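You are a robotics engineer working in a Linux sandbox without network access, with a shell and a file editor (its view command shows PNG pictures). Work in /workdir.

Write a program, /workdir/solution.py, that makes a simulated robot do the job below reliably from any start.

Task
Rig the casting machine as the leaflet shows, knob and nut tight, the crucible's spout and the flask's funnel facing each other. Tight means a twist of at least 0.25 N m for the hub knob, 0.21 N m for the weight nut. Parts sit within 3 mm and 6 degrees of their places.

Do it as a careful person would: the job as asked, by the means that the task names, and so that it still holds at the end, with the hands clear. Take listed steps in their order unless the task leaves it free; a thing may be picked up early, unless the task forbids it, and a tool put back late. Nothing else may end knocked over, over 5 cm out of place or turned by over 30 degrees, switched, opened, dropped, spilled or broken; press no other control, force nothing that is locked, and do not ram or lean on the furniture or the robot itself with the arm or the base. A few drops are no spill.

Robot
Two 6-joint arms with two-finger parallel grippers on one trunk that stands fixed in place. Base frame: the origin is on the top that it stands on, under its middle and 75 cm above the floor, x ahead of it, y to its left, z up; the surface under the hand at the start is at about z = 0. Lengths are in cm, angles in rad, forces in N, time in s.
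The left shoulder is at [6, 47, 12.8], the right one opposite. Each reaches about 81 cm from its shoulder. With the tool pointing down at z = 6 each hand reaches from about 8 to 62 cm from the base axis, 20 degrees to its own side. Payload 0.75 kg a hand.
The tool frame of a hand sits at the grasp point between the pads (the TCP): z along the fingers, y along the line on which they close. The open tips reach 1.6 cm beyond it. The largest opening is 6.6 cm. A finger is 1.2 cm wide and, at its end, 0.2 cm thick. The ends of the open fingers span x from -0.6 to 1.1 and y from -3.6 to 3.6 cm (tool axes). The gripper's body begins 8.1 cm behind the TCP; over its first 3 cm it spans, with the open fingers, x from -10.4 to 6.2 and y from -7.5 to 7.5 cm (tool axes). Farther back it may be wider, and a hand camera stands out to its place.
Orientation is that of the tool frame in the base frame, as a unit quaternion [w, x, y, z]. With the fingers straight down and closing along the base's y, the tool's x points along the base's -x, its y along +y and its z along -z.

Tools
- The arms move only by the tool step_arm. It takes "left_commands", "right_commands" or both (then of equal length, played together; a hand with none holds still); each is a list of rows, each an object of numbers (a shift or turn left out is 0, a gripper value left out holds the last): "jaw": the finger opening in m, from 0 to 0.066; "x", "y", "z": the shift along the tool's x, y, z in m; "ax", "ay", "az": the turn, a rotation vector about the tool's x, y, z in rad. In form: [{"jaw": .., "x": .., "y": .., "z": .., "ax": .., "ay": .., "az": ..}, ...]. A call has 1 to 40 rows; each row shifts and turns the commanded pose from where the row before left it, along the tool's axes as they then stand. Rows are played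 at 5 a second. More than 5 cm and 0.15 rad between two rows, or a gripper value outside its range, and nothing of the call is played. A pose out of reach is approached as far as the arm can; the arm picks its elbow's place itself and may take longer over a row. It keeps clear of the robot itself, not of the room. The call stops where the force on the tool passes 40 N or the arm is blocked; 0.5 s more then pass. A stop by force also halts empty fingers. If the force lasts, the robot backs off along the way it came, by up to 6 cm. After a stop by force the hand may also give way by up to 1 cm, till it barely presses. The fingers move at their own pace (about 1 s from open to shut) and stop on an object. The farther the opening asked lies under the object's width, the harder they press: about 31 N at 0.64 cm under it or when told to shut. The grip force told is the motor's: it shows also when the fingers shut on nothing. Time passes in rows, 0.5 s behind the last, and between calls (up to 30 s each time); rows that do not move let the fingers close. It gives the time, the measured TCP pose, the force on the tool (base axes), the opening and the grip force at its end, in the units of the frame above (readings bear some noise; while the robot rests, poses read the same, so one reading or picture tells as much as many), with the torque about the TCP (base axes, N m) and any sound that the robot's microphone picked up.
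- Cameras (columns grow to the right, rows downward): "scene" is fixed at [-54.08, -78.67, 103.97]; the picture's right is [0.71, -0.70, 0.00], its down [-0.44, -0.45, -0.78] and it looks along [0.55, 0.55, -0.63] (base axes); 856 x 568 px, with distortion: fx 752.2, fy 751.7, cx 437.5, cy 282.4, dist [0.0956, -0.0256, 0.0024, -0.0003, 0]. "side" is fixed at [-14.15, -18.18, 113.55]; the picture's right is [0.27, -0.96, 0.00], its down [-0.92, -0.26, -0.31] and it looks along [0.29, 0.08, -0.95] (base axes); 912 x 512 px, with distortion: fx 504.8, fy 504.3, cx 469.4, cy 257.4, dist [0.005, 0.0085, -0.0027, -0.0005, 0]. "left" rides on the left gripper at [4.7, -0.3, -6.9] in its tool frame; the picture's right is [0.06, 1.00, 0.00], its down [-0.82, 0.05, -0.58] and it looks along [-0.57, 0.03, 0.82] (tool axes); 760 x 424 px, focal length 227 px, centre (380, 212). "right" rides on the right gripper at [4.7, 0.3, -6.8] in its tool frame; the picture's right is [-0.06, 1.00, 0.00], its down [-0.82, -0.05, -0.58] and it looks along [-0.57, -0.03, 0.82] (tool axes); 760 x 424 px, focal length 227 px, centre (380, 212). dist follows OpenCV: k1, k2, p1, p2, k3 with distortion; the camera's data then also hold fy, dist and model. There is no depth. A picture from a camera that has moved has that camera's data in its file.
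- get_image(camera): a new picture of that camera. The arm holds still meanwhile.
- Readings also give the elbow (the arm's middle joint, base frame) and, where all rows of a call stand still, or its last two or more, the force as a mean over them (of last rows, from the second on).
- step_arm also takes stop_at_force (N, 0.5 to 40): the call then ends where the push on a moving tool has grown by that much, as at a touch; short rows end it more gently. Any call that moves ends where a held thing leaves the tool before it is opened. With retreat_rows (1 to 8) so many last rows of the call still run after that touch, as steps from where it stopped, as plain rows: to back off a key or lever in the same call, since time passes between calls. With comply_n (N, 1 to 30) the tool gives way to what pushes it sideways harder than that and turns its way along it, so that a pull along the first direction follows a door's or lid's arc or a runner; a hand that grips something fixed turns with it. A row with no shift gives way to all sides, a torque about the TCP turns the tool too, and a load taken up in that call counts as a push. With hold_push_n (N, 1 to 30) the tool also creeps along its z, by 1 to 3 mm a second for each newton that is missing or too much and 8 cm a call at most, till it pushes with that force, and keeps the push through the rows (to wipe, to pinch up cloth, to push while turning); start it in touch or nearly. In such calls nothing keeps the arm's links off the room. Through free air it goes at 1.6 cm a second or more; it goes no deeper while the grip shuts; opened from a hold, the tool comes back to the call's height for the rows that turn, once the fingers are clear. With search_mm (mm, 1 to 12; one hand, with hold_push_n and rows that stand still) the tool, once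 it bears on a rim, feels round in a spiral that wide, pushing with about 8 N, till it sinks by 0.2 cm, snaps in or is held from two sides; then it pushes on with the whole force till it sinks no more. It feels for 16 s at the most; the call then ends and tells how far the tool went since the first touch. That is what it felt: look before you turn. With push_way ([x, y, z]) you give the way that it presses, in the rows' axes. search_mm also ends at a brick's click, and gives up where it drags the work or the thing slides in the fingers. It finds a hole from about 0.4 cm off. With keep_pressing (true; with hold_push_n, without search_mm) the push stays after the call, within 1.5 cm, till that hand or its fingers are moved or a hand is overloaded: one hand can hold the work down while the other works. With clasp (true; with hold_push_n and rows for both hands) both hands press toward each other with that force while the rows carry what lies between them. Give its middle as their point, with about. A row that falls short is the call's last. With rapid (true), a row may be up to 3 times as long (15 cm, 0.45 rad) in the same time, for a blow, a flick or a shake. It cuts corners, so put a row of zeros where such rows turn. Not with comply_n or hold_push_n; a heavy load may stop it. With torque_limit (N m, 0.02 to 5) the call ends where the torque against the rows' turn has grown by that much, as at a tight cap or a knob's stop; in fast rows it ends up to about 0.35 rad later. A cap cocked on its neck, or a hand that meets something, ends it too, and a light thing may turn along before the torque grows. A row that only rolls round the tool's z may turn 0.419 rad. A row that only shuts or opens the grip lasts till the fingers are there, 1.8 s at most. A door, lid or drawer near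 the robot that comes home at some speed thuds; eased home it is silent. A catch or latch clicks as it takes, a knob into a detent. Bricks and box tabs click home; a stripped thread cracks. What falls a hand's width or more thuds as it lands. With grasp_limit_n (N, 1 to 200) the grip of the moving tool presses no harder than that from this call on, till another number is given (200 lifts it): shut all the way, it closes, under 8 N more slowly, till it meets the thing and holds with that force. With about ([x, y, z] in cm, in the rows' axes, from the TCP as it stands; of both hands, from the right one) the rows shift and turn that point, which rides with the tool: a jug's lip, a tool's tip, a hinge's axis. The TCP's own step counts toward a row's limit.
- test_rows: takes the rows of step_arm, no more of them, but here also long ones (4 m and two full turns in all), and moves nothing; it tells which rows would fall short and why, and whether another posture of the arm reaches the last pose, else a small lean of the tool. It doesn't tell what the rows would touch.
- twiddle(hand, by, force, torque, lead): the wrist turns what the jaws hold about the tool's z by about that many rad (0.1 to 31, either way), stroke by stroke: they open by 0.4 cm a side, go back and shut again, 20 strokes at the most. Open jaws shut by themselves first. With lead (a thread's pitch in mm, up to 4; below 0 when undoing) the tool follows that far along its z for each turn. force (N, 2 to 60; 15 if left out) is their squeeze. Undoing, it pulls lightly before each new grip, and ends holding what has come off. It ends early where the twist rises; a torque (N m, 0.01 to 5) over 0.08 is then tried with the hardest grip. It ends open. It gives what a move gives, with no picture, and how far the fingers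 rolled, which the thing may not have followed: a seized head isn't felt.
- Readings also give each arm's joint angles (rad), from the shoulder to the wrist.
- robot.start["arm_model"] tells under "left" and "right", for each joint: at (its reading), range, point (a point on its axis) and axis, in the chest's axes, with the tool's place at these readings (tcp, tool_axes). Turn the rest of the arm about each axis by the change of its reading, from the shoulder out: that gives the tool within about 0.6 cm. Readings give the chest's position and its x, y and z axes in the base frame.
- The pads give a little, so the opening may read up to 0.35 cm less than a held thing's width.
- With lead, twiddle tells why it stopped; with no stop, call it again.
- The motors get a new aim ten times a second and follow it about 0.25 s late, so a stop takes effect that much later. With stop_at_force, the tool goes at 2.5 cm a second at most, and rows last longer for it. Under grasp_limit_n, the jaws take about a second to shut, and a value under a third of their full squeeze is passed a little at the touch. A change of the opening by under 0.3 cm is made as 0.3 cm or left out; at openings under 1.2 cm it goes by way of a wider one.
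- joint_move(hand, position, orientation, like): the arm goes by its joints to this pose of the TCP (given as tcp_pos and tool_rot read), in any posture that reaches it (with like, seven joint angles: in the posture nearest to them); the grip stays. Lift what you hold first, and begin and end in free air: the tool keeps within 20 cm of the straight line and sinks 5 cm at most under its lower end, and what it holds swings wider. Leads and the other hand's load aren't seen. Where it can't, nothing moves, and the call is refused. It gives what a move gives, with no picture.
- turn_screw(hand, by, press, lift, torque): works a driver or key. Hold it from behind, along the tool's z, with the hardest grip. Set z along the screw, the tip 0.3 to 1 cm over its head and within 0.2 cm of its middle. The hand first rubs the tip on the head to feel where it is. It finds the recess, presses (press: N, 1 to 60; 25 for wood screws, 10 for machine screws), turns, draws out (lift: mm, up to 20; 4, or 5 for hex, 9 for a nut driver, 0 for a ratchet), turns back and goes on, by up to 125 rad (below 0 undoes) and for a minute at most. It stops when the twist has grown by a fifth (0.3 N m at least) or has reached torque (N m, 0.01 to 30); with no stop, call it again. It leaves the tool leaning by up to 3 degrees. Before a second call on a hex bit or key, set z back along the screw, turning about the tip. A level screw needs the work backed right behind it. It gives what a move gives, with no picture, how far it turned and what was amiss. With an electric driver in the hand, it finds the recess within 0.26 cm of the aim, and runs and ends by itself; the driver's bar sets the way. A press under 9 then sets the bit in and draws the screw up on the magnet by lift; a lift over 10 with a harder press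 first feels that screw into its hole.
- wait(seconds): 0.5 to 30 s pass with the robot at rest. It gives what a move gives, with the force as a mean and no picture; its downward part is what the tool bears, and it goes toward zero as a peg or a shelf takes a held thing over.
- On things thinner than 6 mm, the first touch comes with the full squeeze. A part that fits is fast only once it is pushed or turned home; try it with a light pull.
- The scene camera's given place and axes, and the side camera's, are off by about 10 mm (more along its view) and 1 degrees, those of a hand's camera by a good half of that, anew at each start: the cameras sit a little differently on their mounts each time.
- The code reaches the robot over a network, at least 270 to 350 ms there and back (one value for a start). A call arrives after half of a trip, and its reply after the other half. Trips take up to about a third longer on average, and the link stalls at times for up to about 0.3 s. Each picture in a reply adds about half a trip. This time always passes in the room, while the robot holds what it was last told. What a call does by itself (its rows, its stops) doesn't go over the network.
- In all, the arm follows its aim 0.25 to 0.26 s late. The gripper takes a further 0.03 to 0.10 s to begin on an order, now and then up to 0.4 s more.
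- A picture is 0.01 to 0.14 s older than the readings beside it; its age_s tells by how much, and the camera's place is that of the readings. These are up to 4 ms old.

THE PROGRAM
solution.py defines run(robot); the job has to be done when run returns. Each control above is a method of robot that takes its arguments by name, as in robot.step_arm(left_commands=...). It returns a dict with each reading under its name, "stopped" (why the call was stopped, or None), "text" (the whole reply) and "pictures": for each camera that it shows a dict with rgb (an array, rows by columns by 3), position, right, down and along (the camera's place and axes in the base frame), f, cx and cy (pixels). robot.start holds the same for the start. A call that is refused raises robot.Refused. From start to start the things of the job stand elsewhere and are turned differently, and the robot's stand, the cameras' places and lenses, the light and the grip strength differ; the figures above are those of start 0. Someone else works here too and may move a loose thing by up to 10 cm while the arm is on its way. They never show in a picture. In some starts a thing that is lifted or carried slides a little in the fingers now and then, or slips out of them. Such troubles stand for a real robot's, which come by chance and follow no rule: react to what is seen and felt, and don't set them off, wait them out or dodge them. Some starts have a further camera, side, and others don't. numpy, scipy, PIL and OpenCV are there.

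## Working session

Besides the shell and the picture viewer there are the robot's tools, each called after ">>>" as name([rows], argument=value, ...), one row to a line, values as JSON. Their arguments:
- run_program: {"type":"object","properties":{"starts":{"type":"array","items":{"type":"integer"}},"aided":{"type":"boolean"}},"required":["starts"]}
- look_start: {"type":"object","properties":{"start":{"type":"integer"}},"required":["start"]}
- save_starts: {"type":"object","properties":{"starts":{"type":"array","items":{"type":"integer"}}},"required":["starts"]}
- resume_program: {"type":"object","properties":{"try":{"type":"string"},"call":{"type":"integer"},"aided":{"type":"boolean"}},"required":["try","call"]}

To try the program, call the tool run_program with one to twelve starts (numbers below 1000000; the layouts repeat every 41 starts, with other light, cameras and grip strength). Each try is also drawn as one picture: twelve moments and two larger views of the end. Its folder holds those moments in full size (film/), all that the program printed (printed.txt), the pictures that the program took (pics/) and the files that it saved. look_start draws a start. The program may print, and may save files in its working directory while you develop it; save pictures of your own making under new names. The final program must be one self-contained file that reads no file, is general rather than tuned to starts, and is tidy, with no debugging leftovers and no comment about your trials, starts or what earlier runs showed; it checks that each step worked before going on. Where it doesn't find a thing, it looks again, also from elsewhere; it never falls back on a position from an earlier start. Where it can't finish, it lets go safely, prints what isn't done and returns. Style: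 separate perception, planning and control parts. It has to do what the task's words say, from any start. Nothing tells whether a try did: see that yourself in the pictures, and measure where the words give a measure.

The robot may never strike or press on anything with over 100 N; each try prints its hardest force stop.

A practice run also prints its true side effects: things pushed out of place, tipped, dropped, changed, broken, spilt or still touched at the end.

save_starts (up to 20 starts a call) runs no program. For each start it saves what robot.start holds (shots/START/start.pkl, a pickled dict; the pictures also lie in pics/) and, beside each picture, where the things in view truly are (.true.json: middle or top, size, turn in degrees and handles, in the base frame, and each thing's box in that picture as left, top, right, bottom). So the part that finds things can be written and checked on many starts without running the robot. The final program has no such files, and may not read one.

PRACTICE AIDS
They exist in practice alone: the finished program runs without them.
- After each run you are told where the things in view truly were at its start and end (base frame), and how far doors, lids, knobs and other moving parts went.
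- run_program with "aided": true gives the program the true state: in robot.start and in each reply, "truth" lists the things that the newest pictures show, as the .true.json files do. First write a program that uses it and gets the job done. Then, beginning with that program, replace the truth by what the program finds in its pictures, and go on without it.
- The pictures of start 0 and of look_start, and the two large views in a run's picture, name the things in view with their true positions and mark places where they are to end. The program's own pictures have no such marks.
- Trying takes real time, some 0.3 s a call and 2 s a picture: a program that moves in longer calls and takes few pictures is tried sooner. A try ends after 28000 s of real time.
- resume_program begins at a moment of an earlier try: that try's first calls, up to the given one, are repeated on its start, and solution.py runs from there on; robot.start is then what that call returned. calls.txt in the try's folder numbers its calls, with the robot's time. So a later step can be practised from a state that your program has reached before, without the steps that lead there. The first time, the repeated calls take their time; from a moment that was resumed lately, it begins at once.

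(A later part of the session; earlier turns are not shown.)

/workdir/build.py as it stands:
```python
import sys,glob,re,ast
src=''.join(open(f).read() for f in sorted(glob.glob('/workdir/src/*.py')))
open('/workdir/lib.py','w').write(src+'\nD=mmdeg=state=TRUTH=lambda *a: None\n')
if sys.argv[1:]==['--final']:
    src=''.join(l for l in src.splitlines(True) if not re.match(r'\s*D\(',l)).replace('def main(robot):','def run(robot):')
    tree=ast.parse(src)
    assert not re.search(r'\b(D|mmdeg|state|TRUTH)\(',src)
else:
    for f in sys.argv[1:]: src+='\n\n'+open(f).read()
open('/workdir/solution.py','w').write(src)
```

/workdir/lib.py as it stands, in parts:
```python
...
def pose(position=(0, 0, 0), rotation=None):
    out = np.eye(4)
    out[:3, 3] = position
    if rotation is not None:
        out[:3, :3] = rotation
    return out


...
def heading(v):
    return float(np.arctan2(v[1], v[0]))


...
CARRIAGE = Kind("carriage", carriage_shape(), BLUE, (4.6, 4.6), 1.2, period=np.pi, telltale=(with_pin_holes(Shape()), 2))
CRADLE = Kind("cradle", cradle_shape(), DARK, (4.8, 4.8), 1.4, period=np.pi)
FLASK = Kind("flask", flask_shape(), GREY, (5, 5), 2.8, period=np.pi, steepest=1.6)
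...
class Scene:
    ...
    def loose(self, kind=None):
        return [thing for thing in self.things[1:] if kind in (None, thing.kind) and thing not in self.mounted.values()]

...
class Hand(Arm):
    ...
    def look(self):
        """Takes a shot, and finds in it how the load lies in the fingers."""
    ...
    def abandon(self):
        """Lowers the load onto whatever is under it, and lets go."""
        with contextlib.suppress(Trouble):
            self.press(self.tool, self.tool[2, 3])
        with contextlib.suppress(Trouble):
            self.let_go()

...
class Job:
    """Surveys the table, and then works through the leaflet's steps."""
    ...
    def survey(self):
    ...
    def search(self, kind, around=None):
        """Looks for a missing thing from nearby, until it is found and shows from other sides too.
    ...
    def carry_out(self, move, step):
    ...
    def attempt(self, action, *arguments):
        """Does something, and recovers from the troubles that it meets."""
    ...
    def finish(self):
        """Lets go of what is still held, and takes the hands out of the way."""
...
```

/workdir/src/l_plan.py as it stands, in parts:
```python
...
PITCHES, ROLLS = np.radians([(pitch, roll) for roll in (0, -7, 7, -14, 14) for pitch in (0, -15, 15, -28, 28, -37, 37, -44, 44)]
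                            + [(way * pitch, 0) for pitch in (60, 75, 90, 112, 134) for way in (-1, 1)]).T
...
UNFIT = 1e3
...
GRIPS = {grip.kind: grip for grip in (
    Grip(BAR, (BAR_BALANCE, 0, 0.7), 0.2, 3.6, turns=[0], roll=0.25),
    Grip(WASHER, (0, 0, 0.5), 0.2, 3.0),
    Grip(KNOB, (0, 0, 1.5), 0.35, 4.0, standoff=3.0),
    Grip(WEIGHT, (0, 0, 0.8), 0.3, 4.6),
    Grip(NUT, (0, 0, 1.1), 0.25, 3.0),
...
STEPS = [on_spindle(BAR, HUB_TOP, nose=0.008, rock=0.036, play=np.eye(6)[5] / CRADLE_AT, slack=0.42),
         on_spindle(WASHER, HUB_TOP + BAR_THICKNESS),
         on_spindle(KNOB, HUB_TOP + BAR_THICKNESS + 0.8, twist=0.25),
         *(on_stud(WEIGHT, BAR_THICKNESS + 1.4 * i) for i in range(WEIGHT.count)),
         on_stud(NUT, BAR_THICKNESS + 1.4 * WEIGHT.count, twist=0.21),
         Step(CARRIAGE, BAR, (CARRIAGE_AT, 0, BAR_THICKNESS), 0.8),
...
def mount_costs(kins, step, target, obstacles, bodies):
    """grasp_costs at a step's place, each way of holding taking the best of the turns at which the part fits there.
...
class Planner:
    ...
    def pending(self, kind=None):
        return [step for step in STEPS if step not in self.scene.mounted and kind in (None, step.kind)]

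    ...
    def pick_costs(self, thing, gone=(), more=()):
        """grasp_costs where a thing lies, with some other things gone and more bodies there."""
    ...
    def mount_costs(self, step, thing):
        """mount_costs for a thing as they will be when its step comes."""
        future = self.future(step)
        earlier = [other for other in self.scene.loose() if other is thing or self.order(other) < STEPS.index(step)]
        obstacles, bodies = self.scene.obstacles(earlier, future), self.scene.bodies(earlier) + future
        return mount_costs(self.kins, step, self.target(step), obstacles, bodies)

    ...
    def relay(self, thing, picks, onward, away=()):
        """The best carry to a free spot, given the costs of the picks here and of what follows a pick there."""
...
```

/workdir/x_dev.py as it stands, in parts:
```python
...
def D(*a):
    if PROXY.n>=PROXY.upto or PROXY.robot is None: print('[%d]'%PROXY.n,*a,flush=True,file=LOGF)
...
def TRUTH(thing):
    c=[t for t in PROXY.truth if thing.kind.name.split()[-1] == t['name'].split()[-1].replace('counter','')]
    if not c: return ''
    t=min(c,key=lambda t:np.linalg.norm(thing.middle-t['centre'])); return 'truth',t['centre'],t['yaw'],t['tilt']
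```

```bash
cd /workdir && cat > x_make.py <<'E'
def main(robot):
    job=Job(robot); job.survey(); scene,planner=job.scene,job.planner
    rng=np.random.default_rng(int(robot.start['left_tcp_pos'][0]*1000))
    def one(kind):
        if not scene.loose(kind): return job.search(kind)
        thing=scene.loose(kind)[0]; g=GRIPS[kind]
        picks=planner.pick_costs(thing)
        sg=rng.choice([-1,1])
        pk=picks+UNFIT*~g.borrowed+(30*(abs(PITCHES)<0.6)+5*(PITCHES*sg<0))[:,None]-0.8*g.costs*(g.costs<22)+rng.random(picks.shape)*2
        move=planner.relay(thing,pk,0*planner.mount_costs(planner.pending(kind)[0],thing)[0])
        D("=====FORCED",kind.name,"cost %.1f"%picks[move.choice],move.choice,np.degrees([PITCHES[move.way[0]],ROLLS[move.way[0]]]),move.spot[:3,3],thing.pose[:3,3],TRUTH(thing))
        if picks[move.choice]<40:
            job.carry_out(move,STEPS[-1])
            job.hands[move.arm].look()
            D("=====DONE",thing.pose[:3,3],"%.0f"%np.degrees(heading(thing.pose[:3,0])),TRUTH(thing))
    for kind in (CARRIAGE,CRADLE,FLASK)*2:
        job.attempt(one,kind)
        for hand in job.hands:
            if hand.load: hand.abandon()
    planner.relays.clear()
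    job.finish()
E
python3 build.py x_dev.py x_make.py
```

```text
(no output)
```

>>> run_program(starts=[0,1,2,3,4,5], aided=true)

```text
start 0: the program ran to its end; ended at 320 s after 110 calls; force stops 0; side effects: none; picture: runs/046_start0/film.png
truly, at the start (base frame, cm): casting arm middle [30.5, -2.2, 4.9], turned -170.0 degrees; thick washer middle [45.6, 34.0, 1.4], turned 72.0 degrees; counterweight middle [30.8, 18.3, 0.7], turned -105.0 degrees; counterweight middle [13.7, 21.7, 0.7], turned -9.0 degrees; counterweight middle [38.4, 37.1, 1.7], turned 7.0 degrees; stop rod middle [44.2, 39.7, 6.0], turned -97.0 degrees; flask cradle middle [2.3, -12.3, 1.4], turned -60.0 degrees; plaster flask middle [27.4, -14.1, 2.5], turned -104.0 degrees; crucible carriage middle [46.3, -34.6, 0.9], turned 40.0 degrees; crucible middle [43.9, -16.0, 1.9], turned 21.0 degrees; hub knob middle [28.8, 30.5, 1.5], turned 110.0 degrees; weight nut middle [30.4, 10.9, 1.2], turned 88.0 degrees; flask chock middle [34.5, -18.0, 1.2], turned -90.0 degrees; arm rest middle [21.9, 5.7, 0.6], turned -82.0 degrees; weight board middle [33.8, 37.5, 1.5], turned -97.0 degrees; casting machine leaflet middle [61.4, -1.6, 13.3], turned -90.0 degrees
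truly, at the end (base frame, cm): casting arm middle [30.5, -2.2, 4.9], turned -170.0 degrees; thick washer middle [45.6, 34.0, 1.4], turned 72.0 degrees; counterweight middle [30.8, 18.3, 0.7], turned -105.0 degrees; counterweight middle [13.7, 21.7, 0.7], turned -9.0 degrees; counterweight middle [38.4, 37.1, 1.7], turned 7.0 degrees; stop rod middle [44.2, 39.7, 6.0], turned -97.0 degrees; flask cradle middle [2.3, -12.3, 1.4], turned -60.0 degrees; plaster flask middle [20.4, -10.6, 2.5], turned -165.0 degrees; crucible carriage middle [15.3, -18.2, 0.9], turned -76.0 degrees; crucible middle [43.9, -16.0, 1.9], turned 21.0 degrees; hub knob middle [28.8, 30.5, 1.5], turned 110.0 degrees; weight nut middle [30.4, 10.9, 1.2], turned 88.0 degrees; stepped stick middle [37.0, -46.5, 8.0], turned -90.0 degrees; end knob middle [29.5, -46.5, 2.0], turned -90.0 degrees; stick board middle [33.5, -46.5, 1.0], turned -90.0 degrees; weight board middle [33.8, 37.5, 1.5], turned -97.0 degrees
Not mounted: casting arm, washer, hub knob, weight, weight, weight, weight nut, carriage, cradle, flask, crucible, stop rod
calls 110 cpu 64 MB 349

start 1: the program ran to its end; ended at 451 s after 149 calls; force stops 0; side effects: none; picture: runs/046_start1/film.png
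truly, at the start (base frame, cm): casting arm middle [19.5, -11.1, 4.4], turned 63.0 degrees; thick washer middle [26.0, 35.2, 0.4], turned -73.0 degrees; counterweight middle [14.5, 22.8, 0.7], turned 4.0 degrees; counterweight middle [45.9, 21.1, 1.7], turned -7.0 degrees; counterweight middle [24.9, 18.1, 1.7], turned 104.0 degrees; stop rod middle [45.5, 27.0, 6.0], turned -90.0 degrees; flask cradle middle [23.0, -34.8, 1.4], turned -120.0 degrees; plaster flask middle [43.6, -23.1, 2.5], turned -138.0 degrees; crucible carriage middle [46.6, -32.4, 0.9], turned -70.0 degrees; crucible middle [45.6, -12.6, 1.9], turned -52.0 degrees; hub knob middle [32.4, 34.8, 1.1], turned -3.0 degrees; weight nut middle [41.4, 41.0, 0.8], turned -110.0 degrees; flask chock middle [34.5, -28.0, 1.2], turned -90.0 degrees; arm rest middle [23.1, -11.1, 0.6], turned -102.0 degrees; weight board middle [35.5, 23.5, 1.5], turned -90.0 degrees; casting machine leaflet middle [61.9, -3.5, 13.3], turned -90.0 degrees
truly, at the end (base frame, cm): casting arm middle [19.5, -11.1, 4.4], turned 63.0 degrees; thick washer middle [26.0, 35.2, 0.4], turned -73.0 degrees; counterweight middle [14.5, 22.8, 0.7], turned 4.0 degrees; counterweight middle [45.9, 21.1, 1.7], turned -7.0 degrees; counterweight middle [24.9, 18.1, 1.7], turned 104.0 degrees; stop rod middle [45.5, 27.0, 6.0], turned -90.0 degrees; flask cradle middle [12.8, 4.6, 1.4], turned -145.0 degrees; plaster flask middle [17.6, 14.4, 2.5], turned 15.0 degrees; crucible carriage middle [12.7, -8.4, 0.9], turned 30.0 degrees; crucible middle [45.6, -12.6, 1.9], turned -52.0 degrees; hub knob middle [32.4, 34.8, 1.1], turned -3.0 degrees; weight nut middle [41.4, 41.0, 0.8], turned -110.0 degrees; stepped stick middle [37.0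, -56.5, 8.0], turned -90.0 degrees; end knob middle [29.5, -56.5, 2.0], turned -90.0 degrees; stick board middle [33.5, -56.5, 1.0], turned -90.0 degrees; flask chock middle [34.5, -28.0, 1.2], turned -90.0 degrees
Trouble: the carriage does not show in the fingers
Not mounted: casting arm, washer, hub knob, weight, weight, weight, weight nut, carriage, cradle, flask, crucible, stop rod
calls 149 cpu 72 MB 327

start 2: the program ran to its end; ended at 466 s after 152 calls; force stops 0; side effects: none; picture: runs/046_start2/film.png
truly, at the start (base frame, cm): casting arm middle [11.4, 16.0, 3.7], turned 94.0 degrees; thick washer middle [49.0, 46.4, 0.4], turned 100.0 degrees; counterweight middle [27.7, 28.2, 0.7], turned 51.0 degrees; counterweight middle [23.9, 20.6, 0.7], turned 171.0 degrees; counterweight middle [19.8, 39.2, 1.7], turned -164.0 degrees; stop rod middle [40.5, 42.0, 6.0], turned -90.0 degrees; flask cradle middle [31.8, -3.4, 1.4], turned -123.0 degrees; plaster flask middle [26.8, -29.7, 2.5], turned -139.0 degrees; crucible carriage middle [9.2, -18.9, 0.9], turned 34.0 degrees; crucible middle [42.0, -21.8, 1.9], turned -82.0 degrees; hub knob middle [42.0, 21.1, 1.1], turned -110.0 degrees; weight nut middle [39.5, 27.7, 0.8], turned 51.0 degrees; flask chock middle [29.5, -13.0, 1.2], turned -90.0 degrees; arm rest middle [15.8, 16.1, 0.6], turned -86.0 degrees; casting machine leaflet middle [56.9, 11.5, 13.3], turned -90.0 degrees; weight board middle [30.5, 38.5, 1.5], turned -90.0 degrees
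truly, at the end (base frame, cm): casting arm middle [11.4, 16.0, 3.7], turned 94.0 degrees; thick washer middle [49.0, 46.4, 0.4], turned 100.0 degrees; counterweight middle [27.7, 28.2, 0.7], turned 51.0 degrees; counterweight middle [23.9, 20.6, 0.7], turned 171.0 degrees; counterweight middle [19.8, 39.2, 1.7], turned -164.0 degrees; stop rod middle [40.5, 42.0, 6.0], turned -90.0 degrees; flask cradle middle [12.3, -5.9, 1.4], turned -150.0 degrees; plaster flask middle [40.0, -8.1, 2.5], turned -15.0 degrees; crucible carriage middle [19.7, -10.9, 0.9], turned 1.0 degrees; crucible middle [42.0, -21.8, 1.9], turned -82.0 degrees; hub knob middle [42.0, 21.1, 1.1], turned -110.0 degrees; weight nut middle [39.5, 27.7, 0.8], turned 51.0 degrees; stepped stick middle [32.0, -41.5, 8.0], turned -90.0 degrees; end knob middle [24.5, -41.5, 2.0], turned -90.0 degrees; stick board middle [28.5, -41.5, 1.0], turned -90.0 degrees; weight board middle [30.5, 38.5, 1.5], turned -90.0 degrees
Not mounted: casting arm, washer, hub knob, weight, weight, weight, weight nut, carriage, cradle, flask, crucible, stop rod
calls 152 cpu 105 MB 345

start 3: the program ran to its end; ended at 375 s after 134 calls; force stops 0; side effects: none; picture: runs/046_start3/film.png
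truly, at the start (base frame, cm): casting arm middle [23.5, -11.2, 4.3], turned 96.0 degrees; thick washer middle [45.3, 8.2, 0.4], turned 155.0 degrees; counterweight middle [15.9, 29.1, 0.7], turned 102.0 degrees; counterweight middle [53.7, 21.5, 0.7], turned 81.0 degrees; counterweight middle [33.2, 11.0, 0.7], turned -56.0 degrees; stop rod middle [46.5, 26.7, 6.0], turned -93.0 degrees; flask cradle middle [35.2, -40.4, 1.4], turned -20.0 degrees; plaster flask middle [44.1, -23.3, 2.5], turned -73.0 degrees; crucible carriage middle [13.0, -31.6, 0.9], turned -89.0 degrees; crucible middle [43.4, -10.5, 1.9], turned -180.0 degrees; hub knob middle [44.6, 36.7, 1.1], turned 81.0 degrees; weight nut middle [23.6, 12.3, 0.8], turned 36.0 degrees; flask chock middle [34.5, -28.0, 1.2], turned -90.0 degrees; arm rest middle [26.8, -5.6, 0.6], turned -69.0 degrees; weight board middle [36.3, 23.7, 1.5], turned -93.0 degrees; casting machine leaflet middle [61.9, -5.0, 13.3], turned -91.0 degrees
truly, at the end (base frame, cm): casting arm middle [23.5, -11.2, 4.3], turned 96.0 degrees; thick washer middle [45.3, 8.2, 0.4], turned 155.0 degrees; counterweight middle [15.9, 29.1, 0.7], turned 102.0 degrees; counterweight middle [53.7, 21.5, 0.7], turned 81.0 degrees; counterweight middle [33.2, 11.0, 0.7], turned -56.0 degrees; stop rod middle [46.5, 26.7, 6.0], turned -93.0 degrees; flask cradle middle [14.4, -18.3, 1.4], turned -165.0 degrees; plaster flask middle [44.5, -23.3, 2.5], turned -74.0 degrees; crucible carriage middle [14.3, -3.4, 0.9], turned 150.0 degrees; crucible middle [43.4, -10.5, 1.9], turned -180.0 degrees; hub knob middle [44.6, 36.7, 1.1], turned 81.0 degrees; weight nut middle [23.6, 12.3, 0.8], turned 36.0 degrees; stepped stick middle [37.0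, -56.5, 8.0], turned -90.0 degrees; end knob middle [29.5, -56.5, 2.0], turned -90.0 degrees; stick board middle [33.5, -56.5, 1.0], turned -90.0 degrees; flask chock middle [34.5, -28.0, 1.2], turned -90.0 degrees
Trouble: the fingers do not hold the flask squarely
Trouble: the fingers do not hold the flask squarely
Not mounted: casting arm, washer, hub knob, weight, weight, weight, weight nut, carriage, cradle, flask, crucible, stop rod
calls 134 cpu 44 MB 267

start 4: the program ran to its end; ended at 422 s after 134 calls; force stops 0; side effects: none; picture: runs/046_start4/film.png
truly, at the start (base frame, cm): casting arm middle [17.6, -4.1, 4.9], turned -73.0 degrees; thick washer middle [41.4, 5.0, 0.4], turned -89.0 degrees; counterweight middle [40.1, 12.7, 0.7], turned 25.0 degrees; counterweight middle [8.7, 31.9, 0.7], turned -91.0 degrees; counterweight middle [36.4, 44.6, 0.7], turned -136.0 degrees; stop rod middle [40.5, 32.0, 6.0], turned -90.0 degrees; flask cradle middle [30.8, -41.9, 1.4], turned 81.0 degrees; plaster flask middle [40.1, -11.2, 2.5], turned 0.0 degrees; crucible carriage middle [19.4, -28.3, 0.9], turned 94.0 degrees; crucible middle [38.0, -21.6, 1.9], turned 32.0 degrees; hub knob middle [36.3, 26.4, 2.1], turned -171.0 degrees; weight nut middle [19.6, 29.9, 1.8], turned 177.0 degrees; arm rest middle [16.6, 4.4, 0.6], turned -77.0 degrees; flask chock middle [29.5, -23.0, 1.2], turned -90.0 degrees; casting machine leaflet middle [56.1, -4.0, 13.3], turned -91.0 degrees; stepped stick middle [32.0, -51.5, 8.0], turned -90.0 degrees
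truly, at the end (base frame, cm): casting arm middle [17.6, -4.1, 4.9], turned -73.0 degrees; thick washer middle [41.4, 5.0, 0.4], turned -89.0 degrees; counterweight middle [40.1, 12.7, 0.7], turned 25.0 degrees; counterweight middle [8.7, 31.9, 0.7], turned -91.0 degrees; counterweight middle [36.4, 44.6, 0.7], turned -136.0 degrees; stop rod middle [40.5, 32.0, 6.0], turned -90.0 degrees; flask cradle middle [12.2, -15.7, 1.4], turned 165.0 degrees; plaster flask middle [40.2, -11.0, 2.5], turned 1.0 degrees; crucible carriage middle [22.3, 14.4, 0.9], turned 0.0 degrees; crucible middle [38.0, -21.6, 1.9], turned 32.0 degrees; hub knob middle [36.3, 26.4, 2.1], turned -171.0 degrees; weight nut middle [19.6, 29.9, 1.8], turned 177.0 degrees; stepped stick middle [32.0, -51.5, 8.0], turned -90.0 degrees; end knob middle [24.5, -51.5, 2.0], turned -90.0 degrees; stick board middle [28.5, -51.5, 1.0], turned -90.0 degrees; weight board middle [30.5, 28.5, 1.5], turned -90.0 degrees
Trouble: the fingers do not hold the flask squarely
Trouble: the fingers do not hold the flask squarely
Not mounted: casting arm, washer, hub knob, weight, weight, weight, weight nut, carriage, cradle, flask, crucible, stop rod
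calls 134 cpu 83 MB 366

start 5: the program ran to its end; ended at 460 s after 148 calls; force stops 0; side effects: none; picture: runs/046_start5/film.png
truly, at the start (base frame, cm): casting arm middle [20.7, 21.6, 3.7], turned 177.0 degrees; thick washer middle [36.8, -2.7, 0.4], turned -5.0 degrees; counterweight middle [33.5, 47.6, 0.7], turned 151.0 degrees; counterweight middle [24.6, 43.0, 0.7], turned -13.0 degrees; counterweight middle [22.1, -2.3, 1.7], turned 149.0 degrees; stop rod middle [45.5, 37.0, 6.0], turned -90.0 degrees; flask cradle middle [32.0, -10.2, 1.4], turned -136.0 degrees; plaster flask middle [46.5, -19.5, 2.5], turned -2.0 degrees; crucible carriage middle [10.1, -17.6, 0.9], turned -155.0 degrees; crucible middle [26.7, -32.1, 1.9], turned 128.0 degrees; hub knob middle [46.7, 20.2, 1.1], turned -76.0 degrees; weight nut middle [56.7, 35.3, 0.8], turned -17.0 degrees; weight board middle [35.5, 33.5, 1.5], turned -90.0 degrees; flask chock middle [34.5, -18.0, 1.2], turned -90.0 degrees; arm rest middle [23.0, 6.5, 0.6], turned -90.0 degrees; casting machine leaflet middle [61.9, 6.5, 13.3], turned -90.0 degrees
truly, at the end (base frame, cm): casting arm middle [20.7, 21.6, 3.7], turned 177.0 degrees; thick washer middle [36.8, -2.7, 0.4], turned -5.0 degrees; counterweight middle [33.5, 47.6, 0.7], turned 151.0 degrees; counterweight middle [24.6, 43.0, 0.7], turned -13.0 degrees; counterweight middle [22.1, -2.3, 1.7], turned 149.0 degrees; stop rod middle [45.5, 37.0, 6.0], turned -90.0 degrees; flask cradle middle [57.0, 46.2, 1.4], turned -135.0 degrees; plaster flask middle [46.2, -19.3, 2.5], turned -2.0 degrees; crucible carriage middle [24.4, 56.2, 0.9], turned 75.0 degrees; crucible middle [26.7, -32.1, 1.9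], turned 128.0 degrees; hub knob middle [46.7, 20.2, 1.1], turned -76.0 degrees; weight nut middle [56.7, 35.3, 0.8], turned -17.0 degrees; stepped stick middle [37.0, -46.5, 8.0], turned -90.0 degrees; end knob middle [29.5, -46.5, 2.0], turned -90.0 degrees; stick board middle [33.5, -46.5, 1.0], turned -90.0 degrees; weight board middle [35.5, 33.5, 1.5], turned -90.0 degrees
Trouble: the fingers do not hold the flask squarely
Trouble: the left arm was held up (stopped in row 8 (left hand): the held thing left the tool; the commanded pose is now the measured one)
Trouble: the fingers do not hold the flask squarely
Not mounted: casting arm, washer, hub knob, weight, weight, weight, weight nut, carriage, cradle, flask, crucible, stop rod
calls 148 cpu 60 MB 341
```

```bash
cd /workdir && for i in 0 1 2 3 4 5; do echo "== $i"; grep -h "=====\|closed\|at grasp\|held sup\|TROUBLE" runs/046_start$i/log.txt | grep -v "^.*held sup 0\.[6-9].*" | cut -c1-190; done
```

```text
== 0
[36] =====FORCED carriage cost 12.4 (1, 5, 14) [-37.   0.] [ 15.  -18.5   0. ] [ 45.88 -34.71  -0.07] ('truth', [46.3, -34.6, 0.9], 40.0, 0)
[41] at grasp [-0.3 -0.1 -0.5  0.1  0.3  0.3] gap 6.22/0 F [ 2.6  1.7 -0.9] Tz 0.02 j5 2.57
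[42] closed gap 4.44/31 F [ 2.9  1.8 -0.2] Tz -0.01 j5 2.57
[44]   held sup 0.57 n 412 [ 1.3 -0.4 -0.5 -0.3 -0.2 -1.5] moved 0.58 n 421 [ 0.9 -0.4 -1.3  0.3 -1.7 -1.8]
[55] =====DONE [ 15.02 -18.32   0.06] -90 ('truth', [15.5, -18.3, 0.9], -90.0, 0)
[55] =====FORCED cradle cost 42.6 (1, 7, 5) [-44.   0.] [15.  4.  0.] [  1.68 -12.29  -0.02] ('truth', [2.3, -12.3, 1.4], -60.0, 0)
[55] =====FORCED flask cost 12.1 (1, 6, 18) [37.  0.] [ 20.   -11.     2.49] [ 26.92 -14.15   2.61] ('truth', [27.4, -14.1, 2.5], -104.0, 0)
[60] at grasp [-0.2 -0.3  1.1 -0.1  0.1  0.3] gap 6.59/0 F [0.1 0.3 1.2] Tz 0.02 j5 0.82
[61] closed gap 5.44/31 F [ 1.6 -0.2  4.8] Tz 0.02 j5 0.82
[73] =====DONE [ 20.14 -10.76   2.58] 14 ('truth', [20.7, -10.9, 2.5], -166.0, 5)
[73] =====FORCED carriage cost 10.8 (1, 6, 2) [37.  0.] [ 15.  -18.5   0. ] [ 15.02 -18.32   0.06] ('truth', [15.5, -18.3, 0.9], -90.0, 0)
[78] at grasp [ 0.4  0.1  0.6  0.2  0.1 -0.1] gap 6.14/0 F [0.3 0.2 1.3] Tz 0.04 j5 1.06
[79] closed gap 4.33/31 F [ 0.  -1.4  4. ] Tz -0.05 j5 1.06
[81]   held sup 0.25 n 388 [ 0.4  0.4  0.7 -0.8 -0.1  1.5] moved 0.50 n 407 [ 7.2 -0.7  5.4  2.5 17.2  2.3]
[83]   held sup 0.51 n 409 [-0.1 -0.1 -0.2  0.6 -0.1  0.2] moved 0.52 n 410 [-0.2 -0.3 -0.3  1.4 -0.8 -0.3]
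[91] =====DONE [ 14.95 -18.3   -0.08] -90 ('truth', [15.3, -18.2, 0.9], -76.0, 0)
[91] =====FORCED cradle cost 42.6 (1, 7, 5) [-44.   0.] [15.  4.  0.] [  1.68 -12.29  -0.02] ('truth', [2.3, -12.3, 1.4], -60.0, 0)
[91] =====FORCED flask cost 12.9 (1, 5, 6) [-37.   0.] [ 20.   -11.     2.49] [ 20.14 -10.76   2.58] ('truth', [20.7, -10.9, 2.5], -166.0, 5)
[96] at grasp [ 0.1 -0.5 -0.1  0.2 -0.4  0. ] gap 6.59/0 F [-1.  -1.6  0.8] Tz 0.00 j5 -1.76
[97] closed gap 5.44/31 F [-0.8 -1.7  0.7] Tz -0.09 j5 -1.77
[109] =====DONE [ 19.9  -10.71   2.57] 15 ('truth', [20.4, -10.6, 2.5], -165.0, 6)
== 1
[36] =====FORCED carriage cost 12.0 (1, 5, 20) [-37.   0.] [15. -1.  0.] [ 46.34 -32.74  -0.19] ('truth', [46.6, -32.4, 0.9], -70.0, 0)
[41] at grasp [ 0.2  0.9 -0.5 -0.   0.2 -0. ] gap 6.19/0 F [-1.3 -0.6  0.8] Tz 0.00 j5 -1.63
[42] closed gap 4.32/29 F [-1.8 -0.7  0.9] Tz 0.03 j5 -1.63
[44]   held sup 0.25 n 384 [ 0.6 -0.2  0.   1.1  0.5  1.9] moved 0.42 n 356 [ 5.7  0.6  7.7 -1.1 11.8 -3.1]
[44] TROUBLE the carriage does not show in the fingers ['gap 6.60/0 F [-0.5 -0.3 -1.2] Tz 0.00 j5 0.10', 'gap 4.32/29 F [ 0.3 -0.3 -3.3] Tz 0.02 j5 -1.44']
[48]   held sup 0.24 n 383 [ 1.2  0.3 -0.3  0.1  0.9  1.5] moved 0.33 n 349 [10.1 -0.8 -3.  -0.3 17.6 -0.9]
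[55] =====FORCED cradle cost 11.5 (1, 6, 18) [37.  0.] [15. -1.  0.] [ 22.63 -35.02  -0.06] ('truth', [23.0, -34.8, 1.4], -120.0, 0)
[60] at grasp [-0.2  0.7  0.5  0.3 -0.4  0.4] gap 6.60/0 F [ 0.3 -0.4  1.2] Tz -0.02 j5 0.51
[61] closed gap 4.75/28 F [ 1.7 -1.5  4. ] Tz 0.12 j5 0.51
[73] =====DONE [15.07 -0.96 -0.06] 45 ('truth', [15.3, -0.8, 1.4], -135.0, 0)
[73] =====FORCED flask cost 12.8 (1, 5, 18) [-37.   0.] [15.   11.5   2.49] [ 43.42 -23.37   2.34] ('truth', [43.6, -23.1, 2.5], -138.0, 0)
[78] at grasp [-0.   0.   1.   0.1 -0.4 -0.1] gap 6.55/0 F [-0.   0.6  0.9] Tz 0.01 j5 2.12
[79] closed gap 5.47/29 F [-0.6  0.6  2.2] Tz -0.03 j5 2.12
[93] =====DONE [15.07 11.67  2.49] -150 ('truth', [15.3, 11.7, 2.5], 30.0, 5)
[93] =====FORCED carriage cost 11.7 (1, 5, 20) [-37.   0.] [12.5 -8.5  0. ] [ 47.65 -35.81  -0.01] ('truth', [47.4, -35.2, 0.9], -138.0, 0)
[99] at grasp [ 0.2  0.4  1.2  0.1 -0.1  0.1] gap 6.17/0 F [-1.4 -0.7  0.6] Tz -0.01 j5 1.82
[100] closed gap 4.44/30 F [-2.  -0.7  0.5] Tz 0.05 j5 1.81
[113] =====DONE [12.39 -8.46 -0.08] -150 ('truth', [12.7, -8.4, 0.9], 30.0, 0)
[113] =====FORCED cradle cost 19.7 (1, 6, 19) [37.  0.] [12.5  1.5  0. ] [15.07 -0.96 -0.06] ('truth', [15.3, -0.8, 1.4], -135.0, 0)
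[129] =====DONE [15.07 -0.96 -0.06] 45 ('truth', [12.8, 4.6, 1.4], -145.0, 0)
[129] =====FORCED flask cost 12.9 (1, 5, 18) [-37.   0.] [17.5  14.    2.49] [15.07 11.67  2.49] ('truth', [15.3, 11.7, 2.5], 30.0, 5)
[135] at grasp [-0.8  0.7  0.5  0.3  0.1  0.1] gap 6.60/0 F [-0.6 -2.7  0.7] Tz 0.05 j5 -1.20
[136] closed gap 5.47/29 F [-0.4 -2.6  1. ] Tz 0.03 j5 -1.20
[148] =====DONE [17.5  14.08  2.51] -165 ('truth', [17.6, 14.4, 2.5], 15.0, 6)
== 2
[36] =====FORCED carriage cost 10.8 (1, 6, 21) [37.  0.] [ 17.5 -11.    0. ] [  9.31 -18.89  -0.15] ('truth', [9.2, -18.9, 0.9], 34.0, 0)
[41] at grasp [ 1.4  0.9  0.9 -0.2 -0.1  0.1] gap 6.20/0 F [0.3 0.3 0.6] Tz 0.00 j5 0.83
[42] closed gap 4.33/23 F [1.6 0.4 3.5] Tz 0.06 j5 0.83
[55] =====DONE [ 17.13 -10.89  -0.09] 0 ('truth', [17.0, -10.9, 0.9], 0.0, 0)
[55] =====FORCED cradle cost 15.1 (1, 5, 6) [-37.   0.] [17.5 -3.5  0. ] [32.   -3.33 -0.03] ('truth', [31.8, -3.4, 1.4], -123.0, 0)
[61] at grasp [ 0.1  1.  -1.3  0.2  0.1 -0.2] gap 6.59/0 F [-0.  -0.3  0.7] Tz 0.04 j5 -1.94
[62] closed gap 4.76/23 F [-0.2 -1.5  2.3] Tz -0.05 j5 -1.94
[75] =====DONE [17.35 -3.22 -0.05] 15 ('truth', [17.2, -3.3, 1.4], -165.0, 0)
[75] =====FORCED flask cost 13.0 (1, 5, 18) [-37.   0.] [40.   -8.5   2.49] [ 26.98 -29.66   2.45] ('truth', [26.8, -29.7, 2.5], -139.0, 0)
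[81] at grasp [ 0.3 -1.2  0.8 -0.3  0.1 -0. ] gap 6.55/0 F [-0.1  0.6  1. ] Tz -0.01 j5 2.46
[82] closed gap 5.46/23 F [-1.   1.5  3.7] Tz -0.06 j5 2.46
[95] =====DONE [39.91 -8.29  2.51] 165 ('truth', [39.7, -8.2, 2.5], -15.0, 5)
[95] =====FORCED carriage cost 11.9 (1, 5, 10) [-37.   0.] [ 20. -11.   0.] [ 17.13 -10.89  -0.09] ('truth', [17.0, -10.9, 0.9], 0.0, 0)
[100] at grasp [ 1.1  1.   0.7  0.2 -0.1 -0.1] gap 6.16/0 F [0.3 0.1 1.1] Tz 0.01 j5 -2.11
[101] closed gap 4.45/23 F [ 1.2 -0.3  3. ] Tz 0.03 j5 -2.10
[113] =====DONE [ 19.9  -10.81  -0.07] 1 ('truth', [19.7, -10.9, 0.9], 1.0, 0)
[113] =====FORCED cradle cost 12.0 (1, 6, 18) [37.  0.] [12.5 -6.   0. ] [17.35 -3.22 -0.05] ('truth', [17.2, -3.3, 1.4], -165.0, 0)
[119] at grasp [ 0.7  1.8  1.2  0.2 -0.1 -0.1] gap 6.55/0 F [-0.4 -1.6  0.8] Tz 0.03 j5 1.55
[120] closed gap 4.76/23 F [-0.7 -1.8  0.8] Tz -0.01 j5 1.56
[133] =====DONE [12.38 -5.8  -0.07] 30 ('truth', [12.3, -5.9, 1.4], -150.0, 0)
[133] =====FORCED flask cost 11.3 (1, 6, 6) [37.  0.] [40.   -8.5   2.49] [39.91 -8.29  2.51] ('truth', [39.7, -8.2, 2.5], -15.0, 5)
[138] at grasp [ 0.9  1.1 -0.5 -0.   0.3 -0. ] gap 6.55/0 F [-1.3 -1.3  0.8] Tz 0.01 j5 1.91
[139] closed gap 5.46/24 F [-0.8 -1.1  0.3] Tz -0.02 j5 1.90
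[151] =====DONE [39.96 -8.17  2.5 ] 165 ('truth', [40.0, -8.1, 2.5], -15.0, 9)
== 3
[36] =====FORCED carriage cost 10.8 (1, 6, 22) [37.  0.] [15.  -3.5  0. ] [ 13.51 -31.62  -0.13] ('truth', [13.0, -31.6, 0.9], -89.0, 0)
[41] at grasp [ 0.3 -0.   1.2 -0.  -0.  -0.3] gap 6.21/0 F [0.3 0.2 0.8] Tz 0.03 j5 0.06
[42] closed gap 4.44/33 F [1.2 1.  3.4] Tz -0.04 j5 0.07
[55] =====DONE [15.01 -3.36 -0.02] -30 ('truth', [14.6, -3.4, 0.9], 150.0, 0)
[55] =====FORCED cradle cost 21.1 (1, 6, 19) [37.  0.] [ 15.  -18.5   0. ] [ 35.79 -40.38  -0.11] ('truth', [35.2, -40.4, 1.4], -20.0, 0)
[61] at grasp [ 0.1 -0.6  0.4  0.   0.1 -0.3] gap 6.60/0 F [0.2 0.4 0.7] Tz -0.02 j5 -0.60
[62] closed gap 4.78/33 F [-0.4  0.8  2.7] Tz 0.09 j5 -0.60
[64]   held sup 0.21 n 344 [ -1.6   0.1   1.9   9.4  -4.2 -12.5] moved 0.80 n 348 [  3.8  -0.2   3.2   9.8  -0.6 -12.3]
[75] =====DONE [ 15.01 -18.32  -0.06] 15 ('truth', [14.6, -18.4, 1.4], -165.0, 0)
[75] =====FORCED flask cost 16.1 (1, 15, 6) [37. -7.] [ 17.5  -11.     2.49] [ 44.58 -23.21   2.51] ('truth', [44.1, -23.3, 2.5], -73.0, 0)
[81] at grasp [ 0.4  0.9  1.2 -0.1  0.   0. ] gap 6.56/0 F [-1.1 -1.2  0.9] Tz 0.00 j5 -1.91
[82] closed gap 5.63/33 F [-1.4 -0.6  0.6] Tz 0.03 j5 -1.89
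[82] TROUBLE the fingers do not hold the flask squarely ['gap 6.60/0 F [ 0.  -0.2 -1.3] Tz 0.04 j5 0.10', 'gap 5.63/33 F [-1.4 -0.6  0.6] Tz 0.03 j5 -1.89']
[86] =====FORCED carriage cost 10.8 (1, 6, 22) [37.  0.] [15.  -3.5  0. ] [15.01 -3.36 -0.02] ('truth', [14.6, -3.4, 0.9], 150.0, 0)
[92] at grasp [-0.2  0.1  0.1  0.2  0.2  0. ] gap 6.21/0 F [-0.8 -1.5  0.7] Tz 0.00 j5 1.44
[93] closed gap 4.44/33 F [-0.6 -1.4  0.2] Tz 0.00 j5 1.44
[105] =====DONE [14.79 -3.3  -0.05] -30 ('truth', [14.3, -3.4, 0.9], 150.0, 0)
[105] =====FORCED cradle cost 19.8 (1, 6, 19) [37.  0.] [ 15.  -18.5   0. ] [ 15.01 -18.32  -0.06] ('truth', [14.6, -18.4, 1.4], -165.0, 0)
[110] at grasp [-0.7  0.9 -0.5 -0.  -0.1 -0.2] gap 6.60/0 F [ 0.4 -0.2  0.9] Tz 0.00 j5 0.96
[111] closed gap 4.78/33 F [ 1.1 -0.1  2.4] Tz 0.01 j5 0.95
[123] =====DONE [ 14.86 -18.19  -0.05] 15 ('truth', [14.4, -18.3, 1.4], -165.0, 0)
[123] =====FORCED flask cost 17.0 (1, 23, 18) [-37.   7.] [ 17.5  -11.     2.49] [ 44.77 -23.18   2.51] ('truth', [44.2, -23.3, 2.5], -73.0, 0)
[128] at grasp [ 0.5  0.1  0.9 -0.3  0.1 -0. ] gap 6.56/0 F [-1.5 -0.9  0.6] Tz -0.02 j5 1.22
[129] closed gap 5.63/33 F [-1.2 -0.9  0.4] Tz -0.01 j5 1.23
[129] TROUBLE the fingers do not hold the flask squarely ['gap 6.60/0 F [ 0.  -0.2 -1.3] Tz 0.04 j5 0.10', 'gap 5.63/33 F [-1.2 -0.9  0.4] Tz -0.01 j5 1.23']
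== 4
[36] =====FORCED carriage cost 10.8 (1, 6, 16) [37.  0.] [22.5 14.   0. ] [ 19.45 -28.76  -0.1 ] ('truth', [19.4, -28.3, 0.9], 94.0, 0)
[41] at grasp [-2.   0.7  0.1  0.3 -0.  -0. ] gap 6.19/0 F [ 0.2 -0.2  0.6] Tz 0.02 j5 0.67
[42] closed gap 4.75/27 F [ 1.1 -0.2  2.5] Tz 0.06 j5 0.66
[44]   held sup 0.57 n 433 [-1.4  0.2 -0.8  0.   5.3 -1.8] moved 0.58 n 436 [-1.   0.2 -0.6  0.3  7.2 -1.8]
[46]   held sup 0.57 n 436 [-0.1  0.  -0.1 -0.1  0.1  0. ] moved 0.58 n 437 [ 0.   0.  -0.  -0.6  1.1  0.5]
[55] =====DONE [22.67 14.03 -0.21] 30 ('truth', [22.3, 14.4, 0.9], 0.0, 0)
[55] =====FORCED cradle cost 19.0 (1, 6, 19) [37.  0.] [ 12.5 -13.5   0. ] [ 30.84 -42.48  -0.07] ('truth', [30.8, -41.9, 1.4], 81.0, 0)
[61] at grasp [ 0.1  1.1  0.   0.1 -0.2  0.1] gap 6.59/0 F [ 0.4 -0.1  0.4] Tz 0.00 j5 0.14
[62] closed gap 4.79/27 F [-0.6 -0.   1.1] Tz -0.06 j5 0.14
[64]   held sup 0.24 n 340 [ -1.5  -0.1   1.2   9.2  -2.7 -12.4] moved 0.85 n 346 [  3.9  -0.1   2.1   9.2   0.1 -12.8]
[74] =====DONE [ 12.4  -13.65  -0.05] 120 ('truth', [12.3, -13.3, 1.4], 120.0, 0)
[74] =====FORCED flask cost 16.1 (0, 14, 18) [-37.  -7.] [55.   26.5   2.49] [ 40.3  -11.8    2.47] ('truth', [40.1, -11.2, 2.5], 0.0, 0)
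[80] at grasp [-0.7 -1.4 -0.6  0.1 -0.1  0.2] gap 6.59/0 F [-2.1  3.6 -0.1] Tz -0.04 j5 -0.88
[81] closed gap 5.62/26 F [-1.2  2.9  1. ] Tz -0.04 j5 -0.88
[81] TROUBLE the fingers do not hold the flask squarely ['gap 5.62/26 F [-1.2  2.9  1. ] Tz -0.04 j5 -0.88', 'gap 6.59/0 F [-0.1  0.2 -1. ] Tz -0.02 j5 0.19']
[85] =====FORCED carriage cost 11.5 (0, 5, 9) [-37.   0.] [55.  31.5  0. ] [22.67 14.03 -0.21] ('truth', [22.3, 14.4, 0.9], 0.0, 0)
[103] =====DONE [22.48 14.06 -0.09] 30 ('truth', [22.3, 14.4, 0.9], 0.0, 0)
[103] =====FORCED cradle cost 20.4 (1, 6, 17) [37.  0.] [ 12.5 -16.    0. ] [ 12.4  -13.65  -0.05] ('truth', [12.3, -13.3, 1.4], 120.0, 0)
[109] at grasp [-0.2  0.4 -0.2 -0.1  0.2 -0.1] gap 6.59/0 F [0.3 0.4 0.5] Tz 0.02 j5 0.71
[110] closed gap 4.79/27 F [ 0.7 -0.4  0.8] Tz -0.08 j5 0.71
[112]   held sup 0.24 n 338 [ -0.2  -0.3   0.7 -10.7  -4.3  12.4] moved 0.86 n 346 [ 4.7 -0.   2.9 -9.   0.4 12.6]
[122] =====DONE [ 12.38 -16.17  -0.05] 165 ('truth', [12.2, -15.7, 1.4], 165.0, 0)
[122] =====FORCED flask cost 15.3 (1, 15, 18) [37. -7.] [10.   -6.    2.49] [ 40.34 -11.84   2.57] ('truth', [40.1, -11.0, 2.5], 1.0, 6)
[128] at grasp [-0.4 -0.4 -0.6  0.   0.1  0.3] gap 6.59/0 F [-1.8 -1.2  0.7] Tz 0.02 j5 1.50
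[129] closed gap 5.62/27 F [-1.8 -1.8  0.9] Tz 0.01 j5 1.50
[129] TROUBLE the fingers do not hold the flask squarely ['gap 6.59/0 F [-1.4  0.2 -1.5] Tz -0.04 j5 0.07', 'gap 5.62/27 F [-1.8 -1.8  0.9] Tz 0.01 j5 1.50']
== 5
[36] =====FORCED carriage cost 10.8 (1, 6, 20) [37.  0.] [ 20. -11.   0.] [ 10.92 -17.59  -0.08] ('truth', [10.1, -17.6, 0.9], -155.0, 0)
[41] at grasp [-0.3 -0.3  0.4  0.   0.  -0. ] gap 6.19/0 F [ 0.3 -0.1  1. ] Tz 0.02 j5 0.84
[42] closed gap 4.45/26 F [ 0.4 -0.1  2.6] Tz -0.08 j5 0.83
[54] =====DONE [ 19.98 -10.71  -0.02] 0 ('truth', [19.1, -10.8, 0.9], 180.0, 0)
[54] =====FORCED cradle cost 12.8 (0, 6, 6) [37.  0.] [57.5 46.5  0. ] [ 32.82 -10.1   -0.03] ('truth', [32.0, -10.2, 1.4], -136.0, 0)
[61] at grasp [-0.3 -0.4 -1.2  0.   0.  -0.2] gap 6.61/0 F [-1.3  2.6  0.7] Tz 0.02 j5 -2.34
[62] closed gap 4.79/26 F [-1.7  2.8  1.1] Tz 0.01 j5 -2.34
[75] =====DONE [57.74 46.13 -0.08] 45 ('truth', [56.9, 46.0, 1.4], -135.0, 0)
[75] =====FORCED flask cost 15.8 (1, 23, 18) [-37.   7.] [17.5   9.    2.49] [ 47.43 -19.34   2.52] ('truth', [46.5, -19.5, 2.5], -2.0, 0)
[81] at grasp [ 0.5  0.7  0.1  0.2 -0.1  0.3] gap 6.55/0 F [-2.  -0.5  0.7] Tz 0.01 j5 -1.86
[82] closed gap 5.63/26 F [-1.8 -1.   1.1] Tz 0.02 j5 -1.86
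[82] TROUBLE the fingers do not hold the flask squarely ['gap 6.59/0 F [-0.2  0.2 -1.4] Tz 0.03 j5 0.11', 'gap 5.63/26 F [-1.8 -1.   1.1] Tz 0.02 j5 -1.86']
[86] =====FORCED carriage cost 11.4 (0, 5, 15) [-37.   0.] [25.  56.5  0. ] [ 19.98 -10.71  -0.02] ('truth', [19.1, -10.8, 0.9], 180.0, 0)
[92] at grasp [-0.5 -1.7  0.6 -0.3  0.1  0.2] gap 6.17/0 F [-0.8  2.4  0.4] Tz 0.00 j5 -1.52
[93] closed gap 4.32/26 F [-0.5  2.5  2.3] Tz -0.08 j5 -1.51
[95]   held sup 0.56 n 431 [ 0.2  0.1  1.   0.2  0.5 -0.4] moved 0.58 n 420 [ 0.4 -0.2  0.2  1.4  1.7 -0.7]
[98]   held sup 0.59 n 431 [-0.   0.1 -0.  -0.4 -0.1  0.3] moved 0.59 n 432 [-0.1  0.2 -0.5 -0.7 -0.5  0.4]
[99] TROUBLE the left arm was held up (stopped in row 8 (left hand): the held thing left the tool; the commanded pose is now the measured one) ['gap 2.09/0 F [0.3 0.4 1.2] Tz 0.03 j5 2.54', 
[116] =====FORCED cradle cost 11.6 (0, 6, 6) [37.  0.] [57.5 46.5  0. ] [57.74 46.13 -0.08] ('truth', [56.9, 46.0, 1.4], -135.0, 0)
[121] at grasp [-0.8 -0.1 -0.2  0.3 -0.2 -0.2] gap 6.57/0 F [-2.1 -0.5  0.7] Tz -0.05 j5 1.54
[122] closed gap 4.79/26 F [-1.4 -0.1  0.1] Tz -0.03 j5 1.53
[135] =====DONE [57.76 46.37 -0.09] 45 ('truth', [57.0, 46.2, 1.4], -135.0, 0)
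[135] =====FORCED flask cost 16.0 (1, 14, 18) [-37.  -7.] [ 20.   -11.     2.49] [ 47.48 -19.36   2.58] ('truth', [46.6, -19.3, 2.5], -2.0, 5)
[142] at grasp [-2.2  0.6 -0.3  0.1  0.2  0.1] gap 6.61/0 F [-0.9 -0.3  0.5] Tz -0.03 j5 -1.79
[143] closed gap 5.63/26 F [-1.3 -1.   1.4] Tz -0.03 j5 -1.79
[143] TROUBLE the fingers do not hold the flask squarely ['gap 6.59/0 F [ 1.1 -0.1  1. ] Tz 0.05 j5 0.11', 'gap 5.63/26 F [-1.3 -1.   1.4] Tz -0.03 j5 -1.79']
```

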